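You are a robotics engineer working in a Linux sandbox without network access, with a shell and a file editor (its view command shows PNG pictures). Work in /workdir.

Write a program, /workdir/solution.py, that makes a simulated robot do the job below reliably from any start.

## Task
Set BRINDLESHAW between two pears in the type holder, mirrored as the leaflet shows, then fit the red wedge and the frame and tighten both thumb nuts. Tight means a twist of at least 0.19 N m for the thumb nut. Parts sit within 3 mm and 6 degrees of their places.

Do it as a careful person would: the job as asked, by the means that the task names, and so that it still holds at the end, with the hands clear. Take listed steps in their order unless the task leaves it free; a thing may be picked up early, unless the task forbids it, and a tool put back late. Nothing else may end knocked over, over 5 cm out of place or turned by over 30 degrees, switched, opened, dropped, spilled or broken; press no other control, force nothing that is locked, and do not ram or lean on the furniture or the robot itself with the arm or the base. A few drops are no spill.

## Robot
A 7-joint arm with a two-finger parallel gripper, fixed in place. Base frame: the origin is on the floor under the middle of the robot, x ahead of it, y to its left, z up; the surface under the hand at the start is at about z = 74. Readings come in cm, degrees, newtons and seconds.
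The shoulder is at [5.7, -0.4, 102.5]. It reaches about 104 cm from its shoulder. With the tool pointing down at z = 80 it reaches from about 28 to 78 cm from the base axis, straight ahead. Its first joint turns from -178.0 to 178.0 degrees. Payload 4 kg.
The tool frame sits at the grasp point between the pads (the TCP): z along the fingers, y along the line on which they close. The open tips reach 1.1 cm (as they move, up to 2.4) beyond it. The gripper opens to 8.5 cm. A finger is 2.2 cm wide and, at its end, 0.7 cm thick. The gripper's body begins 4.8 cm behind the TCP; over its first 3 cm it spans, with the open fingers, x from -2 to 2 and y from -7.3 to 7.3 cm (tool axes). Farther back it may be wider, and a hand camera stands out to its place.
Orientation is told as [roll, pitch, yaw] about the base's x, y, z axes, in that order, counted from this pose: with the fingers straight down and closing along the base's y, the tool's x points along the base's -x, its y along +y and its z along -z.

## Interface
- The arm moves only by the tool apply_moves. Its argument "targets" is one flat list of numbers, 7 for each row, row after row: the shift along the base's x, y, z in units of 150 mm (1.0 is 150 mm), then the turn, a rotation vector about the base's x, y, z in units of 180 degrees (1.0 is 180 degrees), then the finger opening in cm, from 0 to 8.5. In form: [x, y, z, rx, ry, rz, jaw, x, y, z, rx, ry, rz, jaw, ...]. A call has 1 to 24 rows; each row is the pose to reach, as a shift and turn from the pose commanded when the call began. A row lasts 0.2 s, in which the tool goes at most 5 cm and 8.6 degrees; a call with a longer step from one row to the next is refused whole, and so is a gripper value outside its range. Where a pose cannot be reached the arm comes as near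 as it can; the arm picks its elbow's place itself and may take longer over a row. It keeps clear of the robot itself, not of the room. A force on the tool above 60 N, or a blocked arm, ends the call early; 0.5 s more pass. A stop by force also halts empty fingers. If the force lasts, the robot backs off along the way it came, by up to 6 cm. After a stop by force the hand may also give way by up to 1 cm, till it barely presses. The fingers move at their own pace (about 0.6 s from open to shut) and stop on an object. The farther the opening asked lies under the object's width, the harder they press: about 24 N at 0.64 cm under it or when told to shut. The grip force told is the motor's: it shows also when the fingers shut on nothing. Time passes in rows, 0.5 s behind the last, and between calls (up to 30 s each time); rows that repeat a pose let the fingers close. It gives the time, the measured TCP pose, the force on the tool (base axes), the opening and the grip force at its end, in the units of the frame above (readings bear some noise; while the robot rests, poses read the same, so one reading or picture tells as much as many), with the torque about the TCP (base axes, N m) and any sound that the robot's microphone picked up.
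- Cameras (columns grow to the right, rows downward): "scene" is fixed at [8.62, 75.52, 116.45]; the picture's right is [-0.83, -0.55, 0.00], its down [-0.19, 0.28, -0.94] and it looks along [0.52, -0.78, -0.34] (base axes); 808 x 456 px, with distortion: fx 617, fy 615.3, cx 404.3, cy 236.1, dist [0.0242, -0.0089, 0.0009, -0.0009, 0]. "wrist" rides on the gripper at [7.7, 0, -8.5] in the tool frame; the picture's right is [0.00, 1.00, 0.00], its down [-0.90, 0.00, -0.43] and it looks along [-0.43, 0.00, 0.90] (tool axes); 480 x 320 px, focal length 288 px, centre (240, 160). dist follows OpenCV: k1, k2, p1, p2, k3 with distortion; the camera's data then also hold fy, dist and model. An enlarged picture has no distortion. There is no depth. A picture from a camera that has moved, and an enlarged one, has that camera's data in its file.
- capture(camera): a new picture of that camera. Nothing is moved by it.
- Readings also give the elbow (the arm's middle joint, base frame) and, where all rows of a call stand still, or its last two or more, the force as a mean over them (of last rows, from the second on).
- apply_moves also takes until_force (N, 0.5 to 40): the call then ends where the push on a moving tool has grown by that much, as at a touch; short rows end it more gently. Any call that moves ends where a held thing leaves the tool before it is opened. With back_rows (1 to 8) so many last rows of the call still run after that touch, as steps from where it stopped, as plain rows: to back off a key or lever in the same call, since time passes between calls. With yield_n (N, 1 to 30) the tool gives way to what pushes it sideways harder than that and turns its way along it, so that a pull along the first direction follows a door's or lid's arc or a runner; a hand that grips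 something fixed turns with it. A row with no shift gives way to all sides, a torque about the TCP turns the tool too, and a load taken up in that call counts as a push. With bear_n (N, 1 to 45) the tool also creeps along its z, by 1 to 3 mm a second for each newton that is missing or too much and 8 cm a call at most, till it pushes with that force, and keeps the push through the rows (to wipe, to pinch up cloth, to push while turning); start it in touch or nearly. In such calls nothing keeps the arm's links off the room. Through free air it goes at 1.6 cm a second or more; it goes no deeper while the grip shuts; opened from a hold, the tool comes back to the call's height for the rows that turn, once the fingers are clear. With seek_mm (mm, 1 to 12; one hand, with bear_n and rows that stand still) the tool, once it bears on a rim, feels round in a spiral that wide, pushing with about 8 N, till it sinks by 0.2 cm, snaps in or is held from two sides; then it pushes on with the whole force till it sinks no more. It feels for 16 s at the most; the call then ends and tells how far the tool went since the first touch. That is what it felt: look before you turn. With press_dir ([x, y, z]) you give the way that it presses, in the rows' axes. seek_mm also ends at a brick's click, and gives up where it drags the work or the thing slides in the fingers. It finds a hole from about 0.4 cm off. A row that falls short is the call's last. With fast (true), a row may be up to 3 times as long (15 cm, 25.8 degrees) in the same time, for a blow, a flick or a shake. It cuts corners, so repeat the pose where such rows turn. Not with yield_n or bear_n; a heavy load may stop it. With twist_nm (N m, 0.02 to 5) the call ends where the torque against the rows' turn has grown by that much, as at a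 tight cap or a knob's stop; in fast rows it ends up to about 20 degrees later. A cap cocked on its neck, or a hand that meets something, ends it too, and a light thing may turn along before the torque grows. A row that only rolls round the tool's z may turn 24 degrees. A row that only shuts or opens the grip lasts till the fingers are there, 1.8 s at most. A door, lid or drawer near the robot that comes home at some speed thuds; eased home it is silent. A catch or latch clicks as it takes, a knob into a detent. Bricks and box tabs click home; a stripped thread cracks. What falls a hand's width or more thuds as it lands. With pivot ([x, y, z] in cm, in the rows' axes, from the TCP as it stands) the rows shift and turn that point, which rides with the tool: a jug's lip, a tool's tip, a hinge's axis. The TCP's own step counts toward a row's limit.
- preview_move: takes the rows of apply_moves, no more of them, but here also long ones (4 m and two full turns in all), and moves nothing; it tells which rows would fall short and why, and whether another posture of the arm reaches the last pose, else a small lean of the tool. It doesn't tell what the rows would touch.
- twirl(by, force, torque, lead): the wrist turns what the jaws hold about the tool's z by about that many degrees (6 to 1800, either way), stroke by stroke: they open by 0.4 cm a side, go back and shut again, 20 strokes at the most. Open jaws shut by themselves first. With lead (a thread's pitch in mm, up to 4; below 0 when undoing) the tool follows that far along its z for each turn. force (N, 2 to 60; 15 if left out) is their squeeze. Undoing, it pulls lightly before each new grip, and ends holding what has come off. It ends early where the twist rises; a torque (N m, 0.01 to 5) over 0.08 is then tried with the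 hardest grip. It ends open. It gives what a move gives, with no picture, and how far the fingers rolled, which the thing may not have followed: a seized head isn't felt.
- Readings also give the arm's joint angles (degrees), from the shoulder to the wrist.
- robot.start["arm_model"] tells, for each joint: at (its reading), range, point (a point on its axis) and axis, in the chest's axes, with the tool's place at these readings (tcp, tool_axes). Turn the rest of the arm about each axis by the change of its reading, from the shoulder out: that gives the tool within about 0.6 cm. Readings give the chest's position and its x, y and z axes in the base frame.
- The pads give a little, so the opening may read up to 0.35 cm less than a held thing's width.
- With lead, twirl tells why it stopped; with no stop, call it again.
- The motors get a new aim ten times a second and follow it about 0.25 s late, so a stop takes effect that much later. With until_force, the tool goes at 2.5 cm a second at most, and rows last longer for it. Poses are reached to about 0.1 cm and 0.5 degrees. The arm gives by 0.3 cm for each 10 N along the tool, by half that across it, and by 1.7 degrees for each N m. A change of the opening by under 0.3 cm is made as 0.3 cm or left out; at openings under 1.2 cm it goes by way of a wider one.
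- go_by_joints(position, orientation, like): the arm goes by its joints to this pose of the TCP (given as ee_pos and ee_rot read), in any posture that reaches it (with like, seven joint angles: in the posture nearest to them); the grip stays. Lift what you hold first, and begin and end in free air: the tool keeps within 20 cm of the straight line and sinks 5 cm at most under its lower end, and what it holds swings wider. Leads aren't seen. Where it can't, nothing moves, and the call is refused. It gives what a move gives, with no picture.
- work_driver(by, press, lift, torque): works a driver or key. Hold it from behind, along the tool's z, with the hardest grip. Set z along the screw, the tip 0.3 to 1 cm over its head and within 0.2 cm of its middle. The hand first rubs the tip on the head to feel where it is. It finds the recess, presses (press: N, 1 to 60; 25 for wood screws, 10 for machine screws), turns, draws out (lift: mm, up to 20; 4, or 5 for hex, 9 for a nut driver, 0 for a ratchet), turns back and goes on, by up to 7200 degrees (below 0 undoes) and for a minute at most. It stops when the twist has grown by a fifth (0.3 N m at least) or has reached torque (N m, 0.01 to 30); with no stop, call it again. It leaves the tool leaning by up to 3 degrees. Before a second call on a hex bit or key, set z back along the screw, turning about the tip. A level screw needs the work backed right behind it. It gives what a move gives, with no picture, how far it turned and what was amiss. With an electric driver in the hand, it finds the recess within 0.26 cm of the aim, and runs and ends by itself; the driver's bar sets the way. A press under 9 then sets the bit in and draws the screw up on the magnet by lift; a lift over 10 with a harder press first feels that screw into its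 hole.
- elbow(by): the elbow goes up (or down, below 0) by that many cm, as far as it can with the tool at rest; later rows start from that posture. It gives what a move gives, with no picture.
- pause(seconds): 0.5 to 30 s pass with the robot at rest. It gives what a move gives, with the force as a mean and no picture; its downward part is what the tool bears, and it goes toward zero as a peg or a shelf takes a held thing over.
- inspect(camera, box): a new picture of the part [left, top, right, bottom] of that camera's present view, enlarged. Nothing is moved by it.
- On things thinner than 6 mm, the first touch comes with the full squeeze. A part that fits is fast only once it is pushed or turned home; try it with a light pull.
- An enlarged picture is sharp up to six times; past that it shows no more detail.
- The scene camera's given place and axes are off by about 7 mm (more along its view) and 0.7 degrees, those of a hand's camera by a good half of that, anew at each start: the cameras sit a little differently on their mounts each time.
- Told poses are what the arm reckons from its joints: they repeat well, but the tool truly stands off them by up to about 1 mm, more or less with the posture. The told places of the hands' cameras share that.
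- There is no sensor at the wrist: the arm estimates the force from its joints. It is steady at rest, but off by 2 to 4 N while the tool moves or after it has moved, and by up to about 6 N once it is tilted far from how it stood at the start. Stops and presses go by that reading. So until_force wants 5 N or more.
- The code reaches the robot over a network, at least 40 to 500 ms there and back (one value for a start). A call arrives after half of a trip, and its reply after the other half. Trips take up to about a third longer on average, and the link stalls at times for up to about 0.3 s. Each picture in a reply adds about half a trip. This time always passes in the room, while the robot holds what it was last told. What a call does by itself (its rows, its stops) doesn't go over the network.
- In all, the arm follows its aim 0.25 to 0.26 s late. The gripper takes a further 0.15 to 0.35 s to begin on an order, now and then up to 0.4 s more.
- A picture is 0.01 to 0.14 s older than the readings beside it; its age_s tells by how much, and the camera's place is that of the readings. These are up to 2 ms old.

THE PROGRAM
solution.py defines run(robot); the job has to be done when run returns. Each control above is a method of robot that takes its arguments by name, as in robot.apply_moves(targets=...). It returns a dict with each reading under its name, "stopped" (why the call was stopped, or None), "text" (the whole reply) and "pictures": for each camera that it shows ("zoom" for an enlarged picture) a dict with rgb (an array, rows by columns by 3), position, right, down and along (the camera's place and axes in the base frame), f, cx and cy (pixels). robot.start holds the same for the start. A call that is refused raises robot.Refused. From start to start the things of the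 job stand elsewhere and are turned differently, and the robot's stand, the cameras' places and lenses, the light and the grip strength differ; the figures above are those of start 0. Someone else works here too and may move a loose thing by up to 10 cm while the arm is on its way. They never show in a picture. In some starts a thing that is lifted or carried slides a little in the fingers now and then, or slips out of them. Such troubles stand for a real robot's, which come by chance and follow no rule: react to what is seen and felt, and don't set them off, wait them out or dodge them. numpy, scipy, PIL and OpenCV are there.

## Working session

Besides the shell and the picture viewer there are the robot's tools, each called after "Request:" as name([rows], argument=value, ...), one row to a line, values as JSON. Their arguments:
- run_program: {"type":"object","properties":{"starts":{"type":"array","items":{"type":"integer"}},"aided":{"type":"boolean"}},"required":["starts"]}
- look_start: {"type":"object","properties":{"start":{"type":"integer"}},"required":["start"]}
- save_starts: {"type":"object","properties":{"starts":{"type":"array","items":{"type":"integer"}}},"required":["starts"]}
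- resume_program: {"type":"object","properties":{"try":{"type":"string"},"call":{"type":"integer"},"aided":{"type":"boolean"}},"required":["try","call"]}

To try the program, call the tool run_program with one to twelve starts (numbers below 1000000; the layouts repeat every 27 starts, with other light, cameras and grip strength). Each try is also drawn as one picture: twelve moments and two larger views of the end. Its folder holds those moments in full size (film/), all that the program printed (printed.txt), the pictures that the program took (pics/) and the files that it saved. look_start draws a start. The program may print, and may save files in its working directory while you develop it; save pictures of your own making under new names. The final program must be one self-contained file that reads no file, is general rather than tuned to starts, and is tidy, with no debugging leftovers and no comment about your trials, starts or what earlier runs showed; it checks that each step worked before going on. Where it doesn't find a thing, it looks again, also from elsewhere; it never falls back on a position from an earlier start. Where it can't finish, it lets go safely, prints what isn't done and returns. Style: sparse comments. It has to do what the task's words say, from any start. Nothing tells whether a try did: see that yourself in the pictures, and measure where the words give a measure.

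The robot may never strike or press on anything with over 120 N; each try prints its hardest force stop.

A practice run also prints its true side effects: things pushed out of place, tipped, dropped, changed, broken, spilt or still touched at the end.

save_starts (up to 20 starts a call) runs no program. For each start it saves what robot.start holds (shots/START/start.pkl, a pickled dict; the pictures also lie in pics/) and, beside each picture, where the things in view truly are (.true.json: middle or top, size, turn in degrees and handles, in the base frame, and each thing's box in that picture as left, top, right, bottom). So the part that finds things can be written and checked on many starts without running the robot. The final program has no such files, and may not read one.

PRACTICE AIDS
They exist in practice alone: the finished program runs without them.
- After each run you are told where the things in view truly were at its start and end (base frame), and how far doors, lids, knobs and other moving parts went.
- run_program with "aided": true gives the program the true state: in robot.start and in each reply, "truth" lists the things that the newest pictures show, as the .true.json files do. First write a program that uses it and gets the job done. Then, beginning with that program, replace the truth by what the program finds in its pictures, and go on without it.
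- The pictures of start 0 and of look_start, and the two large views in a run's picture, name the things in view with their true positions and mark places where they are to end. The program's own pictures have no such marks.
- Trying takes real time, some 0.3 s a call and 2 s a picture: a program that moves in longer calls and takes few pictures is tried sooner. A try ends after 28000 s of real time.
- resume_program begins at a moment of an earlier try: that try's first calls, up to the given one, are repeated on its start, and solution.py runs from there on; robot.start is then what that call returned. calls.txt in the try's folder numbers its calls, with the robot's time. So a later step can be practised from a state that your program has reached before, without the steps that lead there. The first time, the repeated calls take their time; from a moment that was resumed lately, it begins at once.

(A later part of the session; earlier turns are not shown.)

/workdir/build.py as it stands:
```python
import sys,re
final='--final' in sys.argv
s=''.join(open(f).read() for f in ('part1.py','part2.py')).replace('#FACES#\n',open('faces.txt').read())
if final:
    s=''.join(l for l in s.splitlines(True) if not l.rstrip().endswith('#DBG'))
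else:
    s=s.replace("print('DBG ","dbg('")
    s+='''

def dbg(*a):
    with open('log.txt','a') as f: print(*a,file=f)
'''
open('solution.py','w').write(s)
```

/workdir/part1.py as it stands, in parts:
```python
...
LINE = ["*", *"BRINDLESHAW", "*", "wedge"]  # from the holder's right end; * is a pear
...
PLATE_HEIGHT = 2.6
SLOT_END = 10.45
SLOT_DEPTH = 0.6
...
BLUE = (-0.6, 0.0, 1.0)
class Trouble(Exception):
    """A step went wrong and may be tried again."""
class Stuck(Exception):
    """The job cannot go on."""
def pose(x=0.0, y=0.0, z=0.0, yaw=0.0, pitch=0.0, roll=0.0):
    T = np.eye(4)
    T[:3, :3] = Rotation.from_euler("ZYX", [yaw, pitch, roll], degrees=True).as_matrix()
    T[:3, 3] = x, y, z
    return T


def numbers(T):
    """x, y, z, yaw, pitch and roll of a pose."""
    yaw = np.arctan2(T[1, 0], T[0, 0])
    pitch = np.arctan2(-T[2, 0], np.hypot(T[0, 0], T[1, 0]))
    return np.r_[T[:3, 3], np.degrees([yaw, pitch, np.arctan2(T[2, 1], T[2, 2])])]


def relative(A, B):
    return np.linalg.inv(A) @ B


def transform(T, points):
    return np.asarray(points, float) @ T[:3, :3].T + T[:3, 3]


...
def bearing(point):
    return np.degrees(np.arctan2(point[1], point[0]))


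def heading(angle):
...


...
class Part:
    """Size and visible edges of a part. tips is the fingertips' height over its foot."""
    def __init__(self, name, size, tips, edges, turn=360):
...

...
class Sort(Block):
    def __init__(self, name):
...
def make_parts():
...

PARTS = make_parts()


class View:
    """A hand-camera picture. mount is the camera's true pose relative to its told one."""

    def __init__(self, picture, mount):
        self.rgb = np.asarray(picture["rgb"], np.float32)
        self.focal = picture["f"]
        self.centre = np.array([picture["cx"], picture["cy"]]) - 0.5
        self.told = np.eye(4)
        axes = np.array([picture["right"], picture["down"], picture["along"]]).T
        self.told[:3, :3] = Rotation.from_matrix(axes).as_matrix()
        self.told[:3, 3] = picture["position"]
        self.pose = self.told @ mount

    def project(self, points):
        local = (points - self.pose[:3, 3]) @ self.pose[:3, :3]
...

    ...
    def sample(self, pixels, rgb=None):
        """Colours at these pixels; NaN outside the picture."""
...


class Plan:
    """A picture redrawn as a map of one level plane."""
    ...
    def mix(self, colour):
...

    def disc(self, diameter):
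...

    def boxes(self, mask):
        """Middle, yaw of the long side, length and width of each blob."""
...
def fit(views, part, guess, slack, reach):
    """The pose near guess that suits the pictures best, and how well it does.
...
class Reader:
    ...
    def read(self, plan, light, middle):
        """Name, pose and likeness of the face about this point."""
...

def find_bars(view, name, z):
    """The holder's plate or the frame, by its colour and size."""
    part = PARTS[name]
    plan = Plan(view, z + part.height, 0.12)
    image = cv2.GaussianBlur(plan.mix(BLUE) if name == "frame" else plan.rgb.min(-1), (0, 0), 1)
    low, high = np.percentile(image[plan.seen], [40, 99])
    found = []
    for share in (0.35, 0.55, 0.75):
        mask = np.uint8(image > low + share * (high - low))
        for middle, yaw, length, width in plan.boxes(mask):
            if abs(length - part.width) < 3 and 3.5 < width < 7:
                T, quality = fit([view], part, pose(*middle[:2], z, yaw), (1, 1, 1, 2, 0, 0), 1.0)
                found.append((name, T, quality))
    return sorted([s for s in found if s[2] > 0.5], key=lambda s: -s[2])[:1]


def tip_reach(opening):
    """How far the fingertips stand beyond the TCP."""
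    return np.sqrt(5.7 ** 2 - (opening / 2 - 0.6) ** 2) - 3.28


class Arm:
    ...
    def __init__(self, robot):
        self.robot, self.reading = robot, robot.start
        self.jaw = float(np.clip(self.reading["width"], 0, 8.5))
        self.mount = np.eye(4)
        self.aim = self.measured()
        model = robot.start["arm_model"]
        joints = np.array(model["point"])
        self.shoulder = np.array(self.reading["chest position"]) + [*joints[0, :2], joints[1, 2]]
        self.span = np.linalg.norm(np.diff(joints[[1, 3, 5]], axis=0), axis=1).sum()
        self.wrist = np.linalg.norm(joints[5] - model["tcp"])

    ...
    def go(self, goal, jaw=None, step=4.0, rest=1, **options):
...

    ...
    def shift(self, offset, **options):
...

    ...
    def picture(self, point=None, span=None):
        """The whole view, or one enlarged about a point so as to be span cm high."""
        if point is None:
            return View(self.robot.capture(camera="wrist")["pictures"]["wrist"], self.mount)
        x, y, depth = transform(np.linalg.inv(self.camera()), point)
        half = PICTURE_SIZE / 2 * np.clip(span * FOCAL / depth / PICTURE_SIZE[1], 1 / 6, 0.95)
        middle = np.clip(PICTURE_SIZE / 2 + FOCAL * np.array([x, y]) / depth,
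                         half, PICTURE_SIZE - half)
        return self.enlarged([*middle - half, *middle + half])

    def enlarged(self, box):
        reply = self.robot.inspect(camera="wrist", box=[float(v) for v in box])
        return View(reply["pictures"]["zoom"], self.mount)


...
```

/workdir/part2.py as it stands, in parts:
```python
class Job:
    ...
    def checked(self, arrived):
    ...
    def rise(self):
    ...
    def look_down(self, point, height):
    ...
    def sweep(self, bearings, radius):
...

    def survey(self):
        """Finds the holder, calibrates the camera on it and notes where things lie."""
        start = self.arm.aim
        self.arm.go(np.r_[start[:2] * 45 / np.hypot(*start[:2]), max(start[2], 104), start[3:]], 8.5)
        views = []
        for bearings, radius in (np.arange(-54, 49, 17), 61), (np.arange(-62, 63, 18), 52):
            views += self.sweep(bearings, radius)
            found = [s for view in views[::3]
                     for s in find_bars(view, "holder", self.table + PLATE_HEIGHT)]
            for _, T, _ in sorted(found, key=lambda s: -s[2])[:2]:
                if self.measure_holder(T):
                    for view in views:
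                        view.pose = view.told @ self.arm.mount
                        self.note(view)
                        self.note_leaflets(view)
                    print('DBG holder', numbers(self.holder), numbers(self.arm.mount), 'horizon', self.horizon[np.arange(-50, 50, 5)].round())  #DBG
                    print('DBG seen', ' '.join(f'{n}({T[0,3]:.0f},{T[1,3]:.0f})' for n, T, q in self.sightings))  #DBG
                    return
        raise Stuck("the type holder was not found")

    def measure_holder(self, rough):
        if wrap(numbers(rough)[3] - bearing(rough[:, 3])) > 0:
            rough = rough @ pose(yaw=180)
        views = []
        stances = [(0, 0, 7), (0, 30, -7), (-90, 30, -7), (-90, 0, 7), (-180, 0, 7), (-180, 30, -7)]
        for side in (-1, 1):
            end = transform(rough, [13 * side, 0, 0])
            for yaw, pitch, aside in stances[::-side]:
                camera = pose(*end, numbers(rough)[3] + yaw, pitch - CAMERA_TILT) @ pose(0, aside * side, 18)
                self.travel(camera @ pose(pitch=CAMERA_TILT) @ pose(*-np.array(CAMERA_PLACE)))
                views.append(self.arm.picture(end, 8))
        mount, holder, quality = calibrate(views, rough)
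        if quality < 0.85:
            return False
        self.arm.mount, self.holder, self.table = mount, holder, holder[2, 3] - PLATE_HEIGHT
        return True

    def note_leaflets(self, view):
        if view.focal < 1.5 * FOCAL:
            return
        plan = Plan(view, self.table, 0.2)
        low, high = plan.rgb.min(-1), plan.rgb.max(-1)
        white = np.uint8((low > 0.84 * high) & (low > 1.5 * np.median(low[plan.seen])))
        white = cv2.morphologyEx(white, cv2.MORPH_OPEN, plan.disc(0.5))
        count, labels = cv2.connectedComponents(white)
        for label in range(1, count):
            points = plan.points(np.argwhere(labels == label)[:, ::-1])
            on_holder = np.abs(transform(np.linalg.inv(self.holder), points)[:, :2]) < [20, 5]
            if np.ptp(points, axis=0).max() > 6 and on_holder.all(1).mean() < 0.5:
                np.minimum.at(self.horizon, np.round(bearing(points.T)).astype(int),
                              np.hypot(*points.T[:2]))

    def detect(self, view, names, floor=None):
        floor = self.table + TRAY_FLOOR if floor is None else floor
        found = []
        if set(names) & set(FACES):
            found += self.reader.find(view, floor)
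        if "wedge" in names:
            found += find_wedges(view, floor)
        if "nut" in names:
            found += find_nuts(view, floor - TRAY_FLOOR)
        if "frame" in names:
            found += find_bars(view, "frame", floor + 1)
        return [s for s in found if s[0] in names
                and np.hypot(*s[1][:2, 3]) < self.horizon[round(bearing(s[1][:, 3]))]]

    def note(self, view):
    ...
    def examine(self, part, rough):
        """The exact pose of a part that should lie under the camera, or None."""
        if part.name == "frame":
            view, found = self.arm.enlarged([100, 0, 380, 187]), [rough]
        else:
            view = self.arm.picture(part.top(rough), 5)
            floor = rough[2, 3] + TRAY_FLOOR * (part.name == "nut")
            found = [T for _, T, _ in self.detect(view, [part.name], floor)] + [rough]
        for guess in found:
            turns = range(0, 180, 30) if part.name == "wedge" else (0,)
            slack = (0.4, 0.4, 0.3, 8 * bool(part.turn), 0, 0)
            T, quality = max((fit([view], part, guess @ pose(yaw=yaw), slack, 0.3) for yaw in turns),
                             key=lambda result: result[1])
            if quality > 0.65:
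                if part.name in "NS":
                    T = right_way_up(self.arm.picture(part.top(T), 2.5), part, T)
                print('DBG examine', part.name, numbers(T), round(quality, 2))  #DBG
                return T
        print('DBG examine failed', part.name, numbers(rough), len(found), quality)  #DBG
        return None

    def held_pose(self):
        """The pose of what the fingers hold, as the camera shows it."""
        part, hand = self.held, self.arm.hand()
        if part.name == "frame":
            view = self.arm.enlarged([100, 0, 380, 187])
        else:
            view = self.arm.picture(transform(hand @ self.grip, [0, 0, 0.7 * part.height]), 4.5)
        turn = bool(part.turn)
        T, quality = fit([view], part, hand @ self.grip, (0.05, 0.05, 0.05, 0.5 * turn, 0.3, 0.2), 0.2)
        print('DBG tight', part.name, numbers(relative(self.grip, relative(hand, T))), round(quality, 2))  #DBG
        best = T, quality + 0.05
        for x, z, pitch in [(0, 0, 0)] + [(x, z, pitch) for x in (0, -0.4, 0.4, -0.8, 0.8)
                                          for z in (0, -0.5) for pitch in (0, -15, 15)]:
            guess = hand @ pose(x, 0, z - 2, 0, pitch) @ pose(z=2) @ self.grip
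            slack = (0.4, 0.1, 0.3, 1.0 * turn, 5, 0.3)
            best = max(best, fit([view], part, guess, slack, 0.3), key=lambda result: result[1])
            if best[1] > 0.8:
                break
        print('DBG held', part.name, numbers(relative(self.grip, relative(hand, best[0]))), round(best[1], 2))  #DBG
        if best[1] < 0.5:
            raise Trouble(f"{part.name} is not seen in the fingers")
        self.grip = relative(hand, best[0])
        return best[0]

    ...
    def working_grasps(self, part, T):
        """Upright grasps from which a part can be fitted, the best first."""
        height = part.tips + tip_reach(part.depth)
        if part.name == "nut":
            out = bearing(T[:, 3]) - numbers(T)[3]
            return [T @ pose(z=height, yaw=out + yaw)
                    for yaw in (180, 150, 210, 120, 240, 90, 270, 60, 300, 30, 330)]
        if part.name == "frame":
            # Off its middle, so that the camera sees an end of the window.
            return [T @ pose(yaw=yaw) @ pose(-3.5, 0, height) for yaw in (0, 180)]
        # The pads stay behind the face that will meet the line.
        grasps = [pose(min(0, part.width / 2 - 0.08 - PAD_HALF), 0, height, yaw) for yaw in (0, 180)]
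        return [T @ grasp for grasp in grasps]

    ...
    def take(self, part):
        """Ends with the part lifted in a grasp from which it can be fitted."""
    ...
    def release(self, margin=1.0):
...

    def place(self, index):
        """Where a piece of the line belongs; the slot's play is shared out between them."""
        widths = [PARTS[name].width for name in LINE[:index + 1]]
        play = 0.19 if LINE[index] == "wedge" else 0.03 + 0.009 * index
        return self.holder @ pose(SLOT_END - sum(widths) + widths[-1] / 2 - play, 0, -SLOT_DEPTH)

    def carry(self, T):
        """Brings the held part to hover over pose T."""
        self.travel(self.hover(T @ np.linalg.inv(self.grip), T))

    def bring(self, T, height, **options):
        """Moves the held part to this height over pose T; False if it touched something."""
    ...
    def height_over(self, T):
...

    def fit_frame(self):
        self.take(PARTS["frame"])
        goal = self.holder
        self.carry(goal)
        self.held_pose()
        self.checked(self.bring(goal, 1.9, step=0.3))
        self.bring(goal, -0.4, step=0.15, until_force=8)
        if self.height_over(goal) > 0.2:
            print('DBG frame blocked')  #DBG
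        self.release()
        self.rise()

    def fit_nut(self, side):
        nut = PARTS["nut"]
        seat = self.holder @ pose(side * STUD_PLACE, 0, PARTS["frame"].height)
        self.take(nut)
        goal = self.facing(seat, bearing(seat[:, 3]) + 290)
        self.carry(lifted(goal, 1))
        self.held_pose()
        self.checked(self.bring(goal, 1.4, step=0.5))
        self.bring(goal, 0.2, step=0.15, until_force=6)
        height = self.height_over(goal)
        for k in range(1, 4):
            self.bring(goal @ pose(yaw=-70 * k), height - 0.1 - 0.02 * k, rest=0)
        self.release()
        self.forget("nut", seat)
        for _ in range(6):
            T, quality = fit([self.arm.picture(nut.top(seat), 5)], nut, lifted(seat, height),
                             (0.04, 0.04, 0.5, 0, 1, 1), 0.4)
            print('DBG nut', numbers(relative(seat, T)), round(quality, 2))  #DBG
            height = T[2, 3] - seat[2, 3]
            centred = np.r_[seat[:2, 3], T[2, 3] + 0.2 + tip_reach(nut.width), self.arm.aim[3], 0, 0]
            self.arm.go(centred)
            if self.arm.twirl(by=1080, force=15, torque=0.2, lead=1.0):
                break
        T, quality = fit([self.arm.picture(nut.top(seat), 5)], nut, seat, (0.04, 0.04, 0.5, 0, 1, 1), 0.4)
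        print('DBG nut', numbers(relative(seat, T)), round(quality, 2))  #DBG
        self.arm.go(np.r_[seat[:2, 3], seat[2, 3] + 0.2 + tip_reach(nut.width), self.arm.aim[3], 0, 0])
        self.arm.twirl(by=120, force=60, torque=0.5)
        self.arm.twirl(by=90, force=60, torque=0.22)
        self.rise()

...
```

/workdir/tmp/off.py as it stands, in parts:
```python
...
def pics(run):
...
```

View /workdir/tmp/a.png

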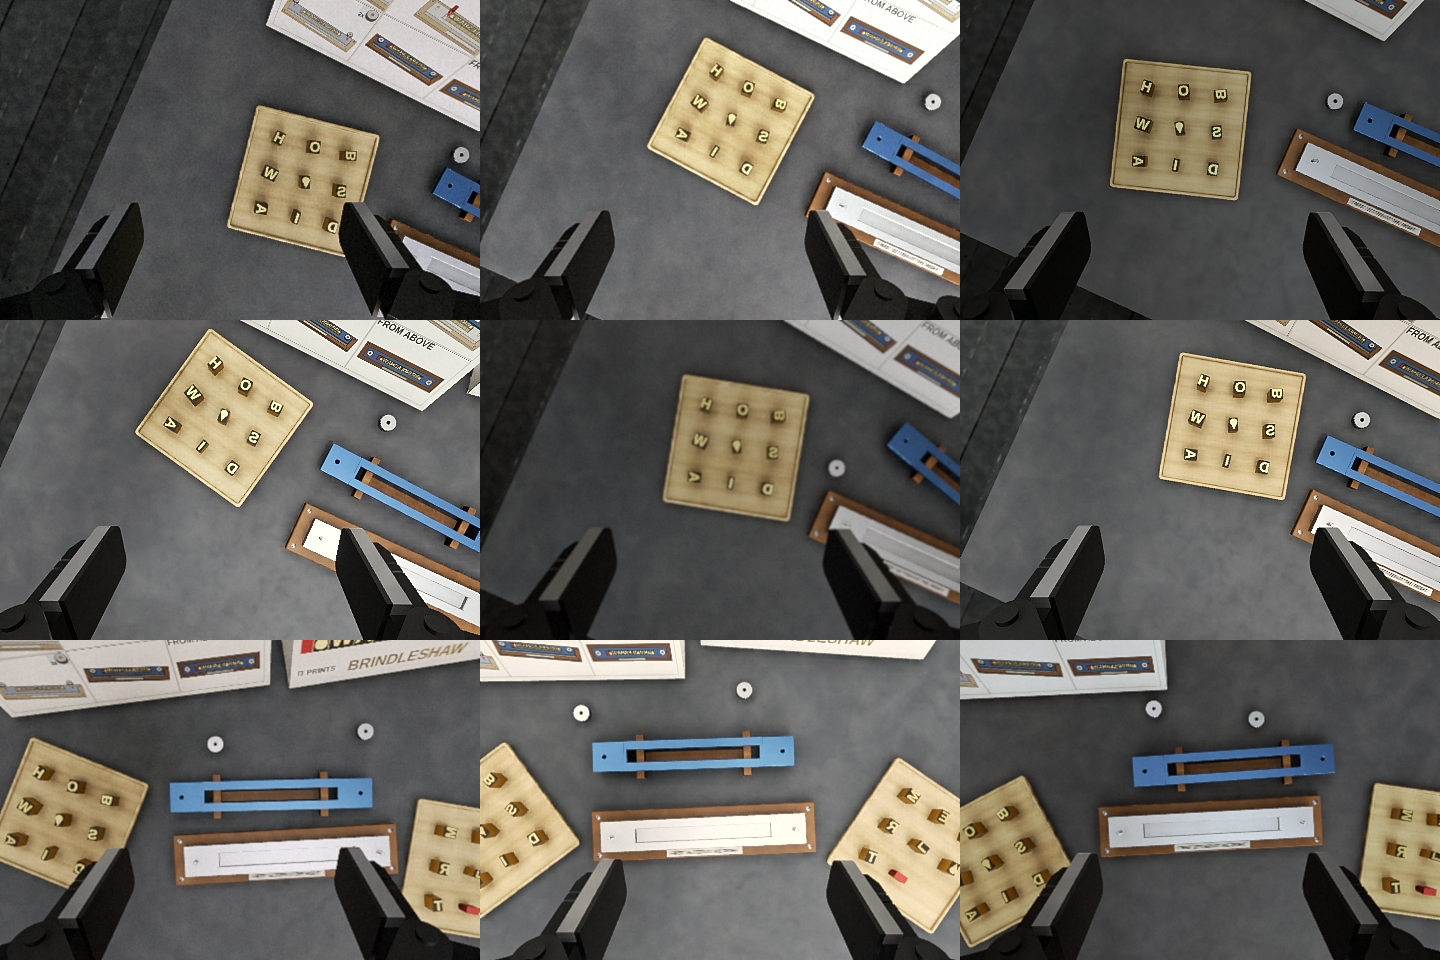

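```bash
cd /workdir && cat shots/*/pics/000_wrist.json | python3 -c "
import sys,json,re
s=sys.stdin.read(); print(set(re.findall(r'\"f\": [\d.]+|\"dist\"[^\]]*|\"cx\": [\d.]+',s)))" ; python3 - <<'E'
s=open('/workdir/part1.py').read()
s=s.replace('''    def __init__(self, picture, mount):
        self.rgb = np.asarray(picture["rgb"], np.float32)
''','''    def __init__(self, picture, mount, tint=1.0):
        self.rgb = np.float32(picture["rgb"]) / np.float32(tint)
''')
s=s.replace('''        self.mount = np.eye(4)
''','''        self.mount, self.tint = np.eye(4), np.ones(3)
''')
s=s.replace('''["wrist"], self.mount)''','''["wrist"], self.mount, self.tint)''').replace('''["zoom"], self.mount)''','''["zoom"], self.mount, self.tint)''')
a=s.index("def find_bars(view, name, z):")
b=s.index("def tip_reach")
s=s[:a]+'''def find_bars(view, name, z):
    """The holder's plate, on its brown base, or the blue frame."""
    part = PARTS[name]
    plan = Plan(view, z + part.height, 0.12)
    image = cv2.GaussianBlur(plan.mix(BLUE) if name == "frame" else plan.rgb.min(-1), (0, 0), 1)
    low, high = np.percentile(image[plan.seen], [40, 99])
    aside, warmth = (1.7, -1) if name == "frame" else (2.9, 1)
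    probes = np.array([[[x, y, part.height] for x in range(-14, 15) for y in (-aside, aside)]])
    found = []
    for share in (0.35, 0.55, 0.75):
        for middle, yaw, length, width in plan.boxes(image > low + share * (high - low)):
            if abs(length - part.width) < 3 and 3.5 < width < 7:
                T, quality = fit([view], part, pose(*middle[:2], z, yaw), (1, 1, 1, 2, 0, 0), 1.0)
                red, _, blue = view.sample(view.project(transform(T, probes)))[0].T
                if quality > 0.5 and np.mean(warmth * (red - blue) > 0.15 * (red + blue)) > 0.5:
                    found.append((name, T, quality))
    return sorted(found, key=lambda s: -s[2])[:1]


'''+s[b:]
s=s.replace('''PARTS = make_parts()
''','''PARTS = make_parts()


def place_in_slot(index):
    """A piece's pose relative to the holder; the slot's play is shared out along the line."""
    widths = [PARTS[name].width for name in LINE[:index + 1]]
    play = 0.2 if LINE[index] == "wedge" else 0.07 + 0.006 * index
    return pose(SLOT_END - sum(widths) + widths[-1] / 2 - play, 0, -SLOT_DEPTH)


def line_of_faces():
    rows = []
    for index, name in enumerate(LINE[:-1]):
        edges = PARTS[name].fixed_edges[::2]
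        rows.append(np.c_[transform(place_in_slot(index), edges[:, :3]), edges[:, 3:]])
    return Part("line", (2 * SLOT_END, 2.0, 1.7), 0, np.vstack(rows))
''')
open('/workdir/part1.py','w').write(s)

s=open('/workdir/part2.py').read()
a=s.index("    def survey(self):")
b=s.index("    def measure_holder")
s=s[:a]+'''    def survey(self):
        """Finds the holder, calibrates the camera on it and notes where things lie."""
        start = self.arm.aim
        self.arm.go(np.r_[start[:2] * 45 / np.hypot(*start[:2]), max(start[2], 104), start[3:]], 8.5)
        for radius, angle in ((radius, angle) for radius in (50, 58, 44) for angle in (-12, 14, -38)):
            self.look_down(radius * heading(angle), 47)
            view = self.arm.picture()
            shares = view.rgb / (view.rgb.mean(-1, keepdims=True) + 1e-3)
            self.arm.tint *= np.median(shares[:200], axis=(0, 1))
            if any(self.measure_holder(T)
                   for _, T, _ in find_bars(view, "holder", self.table + PLATE_HEIGHT)):
                break
        else:
            raise Stuck("the type holder was not found")
        self.look_down(self.holder[:3, 3], 47)
        views = self.sweep(np.arange(-54, 49, 17), 61)
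        for view in views[::3]:
            self.note_leaflets(view)
        for view in views:
            self.note(view)
        print('DBG holder', numbers(self.holder), numbers(self.arm.mount), self.arm.tint, 'horizon', self.horizon[np.arange(-50, 50, 5)].round())  #DBG
        print('DBG seen', ' '.join(f'{n}({T[0,3]:.0f},{T[1,3]:.0f})' for n, T, q in self.sightings))  #DBG

'''+s[b:]
a=s.index("    def note_leaflets")
b=s.index("    def detect(")
s=s[:a]+'''    def note_leaflets(self, view):
        """They are the large white things behind the holder."""
        if abs(view.pose[1, 3] - self.holder[1, 3]) > 36:
            return
        plan = Plan(view, self.table, 0.2)
        low, high = plan.rgb.min(-1), plan.rgb.max(-1)
        grey = low > 0.84 * high
        white = np.uint8(grey & (low > 1.6 * np.median(low[grey])))
        count, labels = cv2.connectedComponents(cv2.morphologyEx(white, cv2.MORPH_OPEN, plan.disc(0.5)))
        for label in range(1, count):
            points = plan.points(np.argwhere(labels == label)[:, ::-1])
            behind = transform(np.linalg.inv(self.holder), points)[:, 1].min() > 12
            if behind and np.ptp(points, axis=0).max() > 6:
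                np.minimum.at(self.horizon, np.round(bearing(points.T)).astype(int),
                              np.hypot(*points.T[:2]))

'''+s[b:]
a=s.index("    def place(self, index):")
b=s.index("    def carry(")
s=s[:a]+'''    def place(self, index):
        return self.holder @ place_in_slot(index)

'''+s[b:]
s=s.replace('''        if part.name == "frame":
            view = self.arm.enlarged([100, 0, 380, 187])
        else:
            view = self.arm.picture(transform(hand @ self.grip, [0, 0, 0.7 * part.height]), 4.5)
''','''        if view is None and part.name == "frame":
            view = self.arm.enlarged([100, 0, 380, 187])
        elif view is None:
            view = self.arm.picture(transform(hand @ self.grip, [0, 0, 0.7 * part.height]), 4.5)
''').replace("def held_pose(self):","def held_pose(self, view=None):")
s=s.replace('''        if part.name == "nut":
            options = [(out + yaw''','''        if part.name == "frame":
            options = []
        elif part.name == "nut":
            options = [(out + yaw''')
a=s.index("    def fit_frame(self):")
b=s.index("    def fit_nut(")
s=s[:a]+'''    def align_frame(self, nudge):
        """Steers the held frame over the line as the camera shows both; gives its goal."""
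        goal, line = self.holder @ nudge, line_of_faces()
        for _ in range(4):
            self.checked(self.bring(goal, 2.0, step=0.3))
            view = self.arm.enlarged([6, 0, 474, 312])
            T, quality = fit([view], line, self.holder, (0.1, 0.1, 0, 0, 0, 0), 0.15)
            print('DBG line', numbers(relative(self.holder, T)), quality)  #DBG
            if quality > 0.5:
                goal = self.holder @ pose(y=relative(self.holder, T)[1, 3]) @ nudge
            off = numbers(relative(goal, self.held_pose(view)))
            print('DBG frame off', off)  #DBG
            if (np.abs(off[[0, 1, 3, 4]]) < [0.04, 0.02, 0.1, 0.5]).all():
                break
        return goal

    def fit_frame(self):
        self.take(PARTS["frame"])
        self.carry(self.holder)
        self.held_pose()
        for x, y, yaw in ((0, 0, 0), (0.04, 0, 0), (0, 0.03, 0), (0, -0.03, 0), (0, 0, 0.15),
                          (0, 0, -0.15), (-0.06, 0, 0), (0.08, 0, 0), (0, 0.06, 0), (0, -0.06, 0)):
            goal = self.align_frame(pose(0.03 + x, y, 0, yaw))
            self.bring(goal, -0.4, step=0.15, until_force=7)
            if self.height_over(goal) < 0.2:
                break
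            print('DBG frame blocked')  #DBG
            self.checked(self.arm.shift([0, 0, 2.4 - self.height_over(goal)], step=0.5))
            self.held_pose()
        else:
            raise Trouble("the frame does not go over the line")
        self.release()
        self.rise()

'''+s[b:]
open('/workdir/part2.py','w').write(s)
E
cd /workdir; python3 build.py; cat > tmp/t.py <<'E'
from off import *
class A: pass
for run in ['008_start1','008_start3','008_start7','008_start9','008_start12','008_start24','018_start2','018_start4','012_start0']:
    P=[p for p in pics(run)[:40] if p['f']<400]
    v=View(P[3],np.eye(4)); tint=np.median((v.rgb/(v.rgb.mean(-1,keepdims=True)+1e-3))[:200],axis=(0,1))
    V=[View(p,np.eye(4),tint) for p in P]
    hs=[s for v in V for s in find_bars(v,'holder',76.6)]; fs=[s for v in V for s in find_bars(v,'frame',75.4)]
    print(run,[(numbers(T)[:3].round(0),round(q,2)) for n,T,q in hs],[(numbers(T)[:3].round(0),round(q,2)) for n,T,q in fs])
    j=Job.__new__(Job); j.table=74; j.horizon=np.full(360,200.)
    j.holder=pose(*numbers(hs[0][1])[:3],-90) if hs else pose(51.5,-5,76.6,-90)
    for v in V: j.note_leaflets(v)
    print('   ',j.horizon[np.arange(-50,50,4)].round().astype(int))
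E
python3 tmp/t.py
```

```text
{'"cx": 240.0', '"f": 288.1'}
008_start1 [(array([ 52., -20.,  76.]), np.float64(0.71)), (array([ 52., -21.,  73.]), np.float64(0.81)), (array([ 52., -20.,  76.]), np.float64(0.88))] [(array([ 64., -22.,  75.]), np.float64(1.0)), (array([ 64., -22.,  75.]), np.float64(1.0))]
    [200 200 200 200 200 200  91  88  85 200  76  75  75  76  76  77  78  80  86 200 200 200 200 200 200]
008_start3 [(array([56., -9., 76.]), np.float64(0.92)), (array([ 56., -10.,  76.]), np.float64(0.89))] [(array([ 67., -11.,  75.]), np.float64(1.0)), (array([ 67., -11.,  74.]), np.float64(1.0))]
    [200 200 200 200 200 200 200 200 200 200 200 200  89  79  79  80  81  83  85  88 200 200 200 200 200]
008_start7 [(array([61., -5., 77.]), np.float64(1.0)), (array([61., -5., 77.]), np.float64(1.0))] [(array([ 71., -11.,  76.]), np.float64(1.0)), (array([ 71., -11.,  76.]), np.float64(1.0))]
    [200 200 200 200 200 200 200 200 200 200 200 200 200  88  85  86  88 200 200 200 200 200 200 200 200]
008_start9 [(array([52., -5., 77.]), np.float64(0.83))] [(array([63., -3., 76.]), np.float64(1.0)), (array([63., -2., 76.]), np.float64(1.0))]
    [200 200 200 200 200 200 200 200 200 200  86  84  84  77  78  79  80  82  84  88 200 200 200 200 200]
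008_start12 [(array([ 57., -10.,  77.]), np.float64(0.77)), (array([ 57., -10.,  77.]), np.float64(0.86))] [(array([ 69., -13.,  76.]), np.float64(1.0)), (array([ 69., -13.,  75.]), np.float64(0.99))]
    [200 200 200 200 200 200 200 200  89  84  81  90  80  81  82  83  85  87  90 200 200 200 200 200 200]
008_start24 [(array([ 57., -10.,  77.]), np.float64(0.91)), (array([ 57., -10.,  77.]), np.float64(0.89))] [(array([67., -7., 75.]), np.float64(1.0)), (array([67., -7., 76.]), np.float64(1.0))]
    [200 200 200 200 200 200 200 200 200 200 200 200  80  80  81  82  83  85  88 200 200 200 200 200 200]
018_start2 [(array([ 52., -10.,  77.]), np.float64(0.91))] [(array([62., -8., 75.]), np.float64(1.0)), (array([62., -8., 75.]), np.float64(1.0)), (array([62., -8., 75.]), np.float64(1.0))]
    [200 200 200 200 200 200  91  87  84  82  80  80  79  79  79  79  80  81  83 200 200 200 200 200 200]
018_start4 [(array([56., -0., 77.]), np.float64(0.9)), (array([56., -0., 77.]), np.float64(0.92)), (array([56., -0., 77.]), np.float64(0.94))] [(array([68.,  1., 75.]), np.float64(1.0)), (array([68.,  1., 75.]), np.float64(1.0)), (array([68.,  1., 75.]), np.float64(1.0))]
    [200 200 200 200 200 200 200  89  87  86  86  86  86  81  82  83  84  86  88 200 200 200 200 200 200]
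012_start0 [(array([56., -5., 77.]), np.float64(0.89)), (array([56., -5., 76.]), np.float64(0.93)), (array([56., -5., 76.]), np.float64(0.92))] [(array([66., -9., 75.]), np.float64(1.0)), (array([66., -9., 75.]), np.float64(1.0)), (array([66., -9., 75.]), np.float64(1.0))]
    [200 200 200 200 200 200 200 200 200  92  90  89  89  79  79  80  81  83  85  88 200 200 200 200 200]
```

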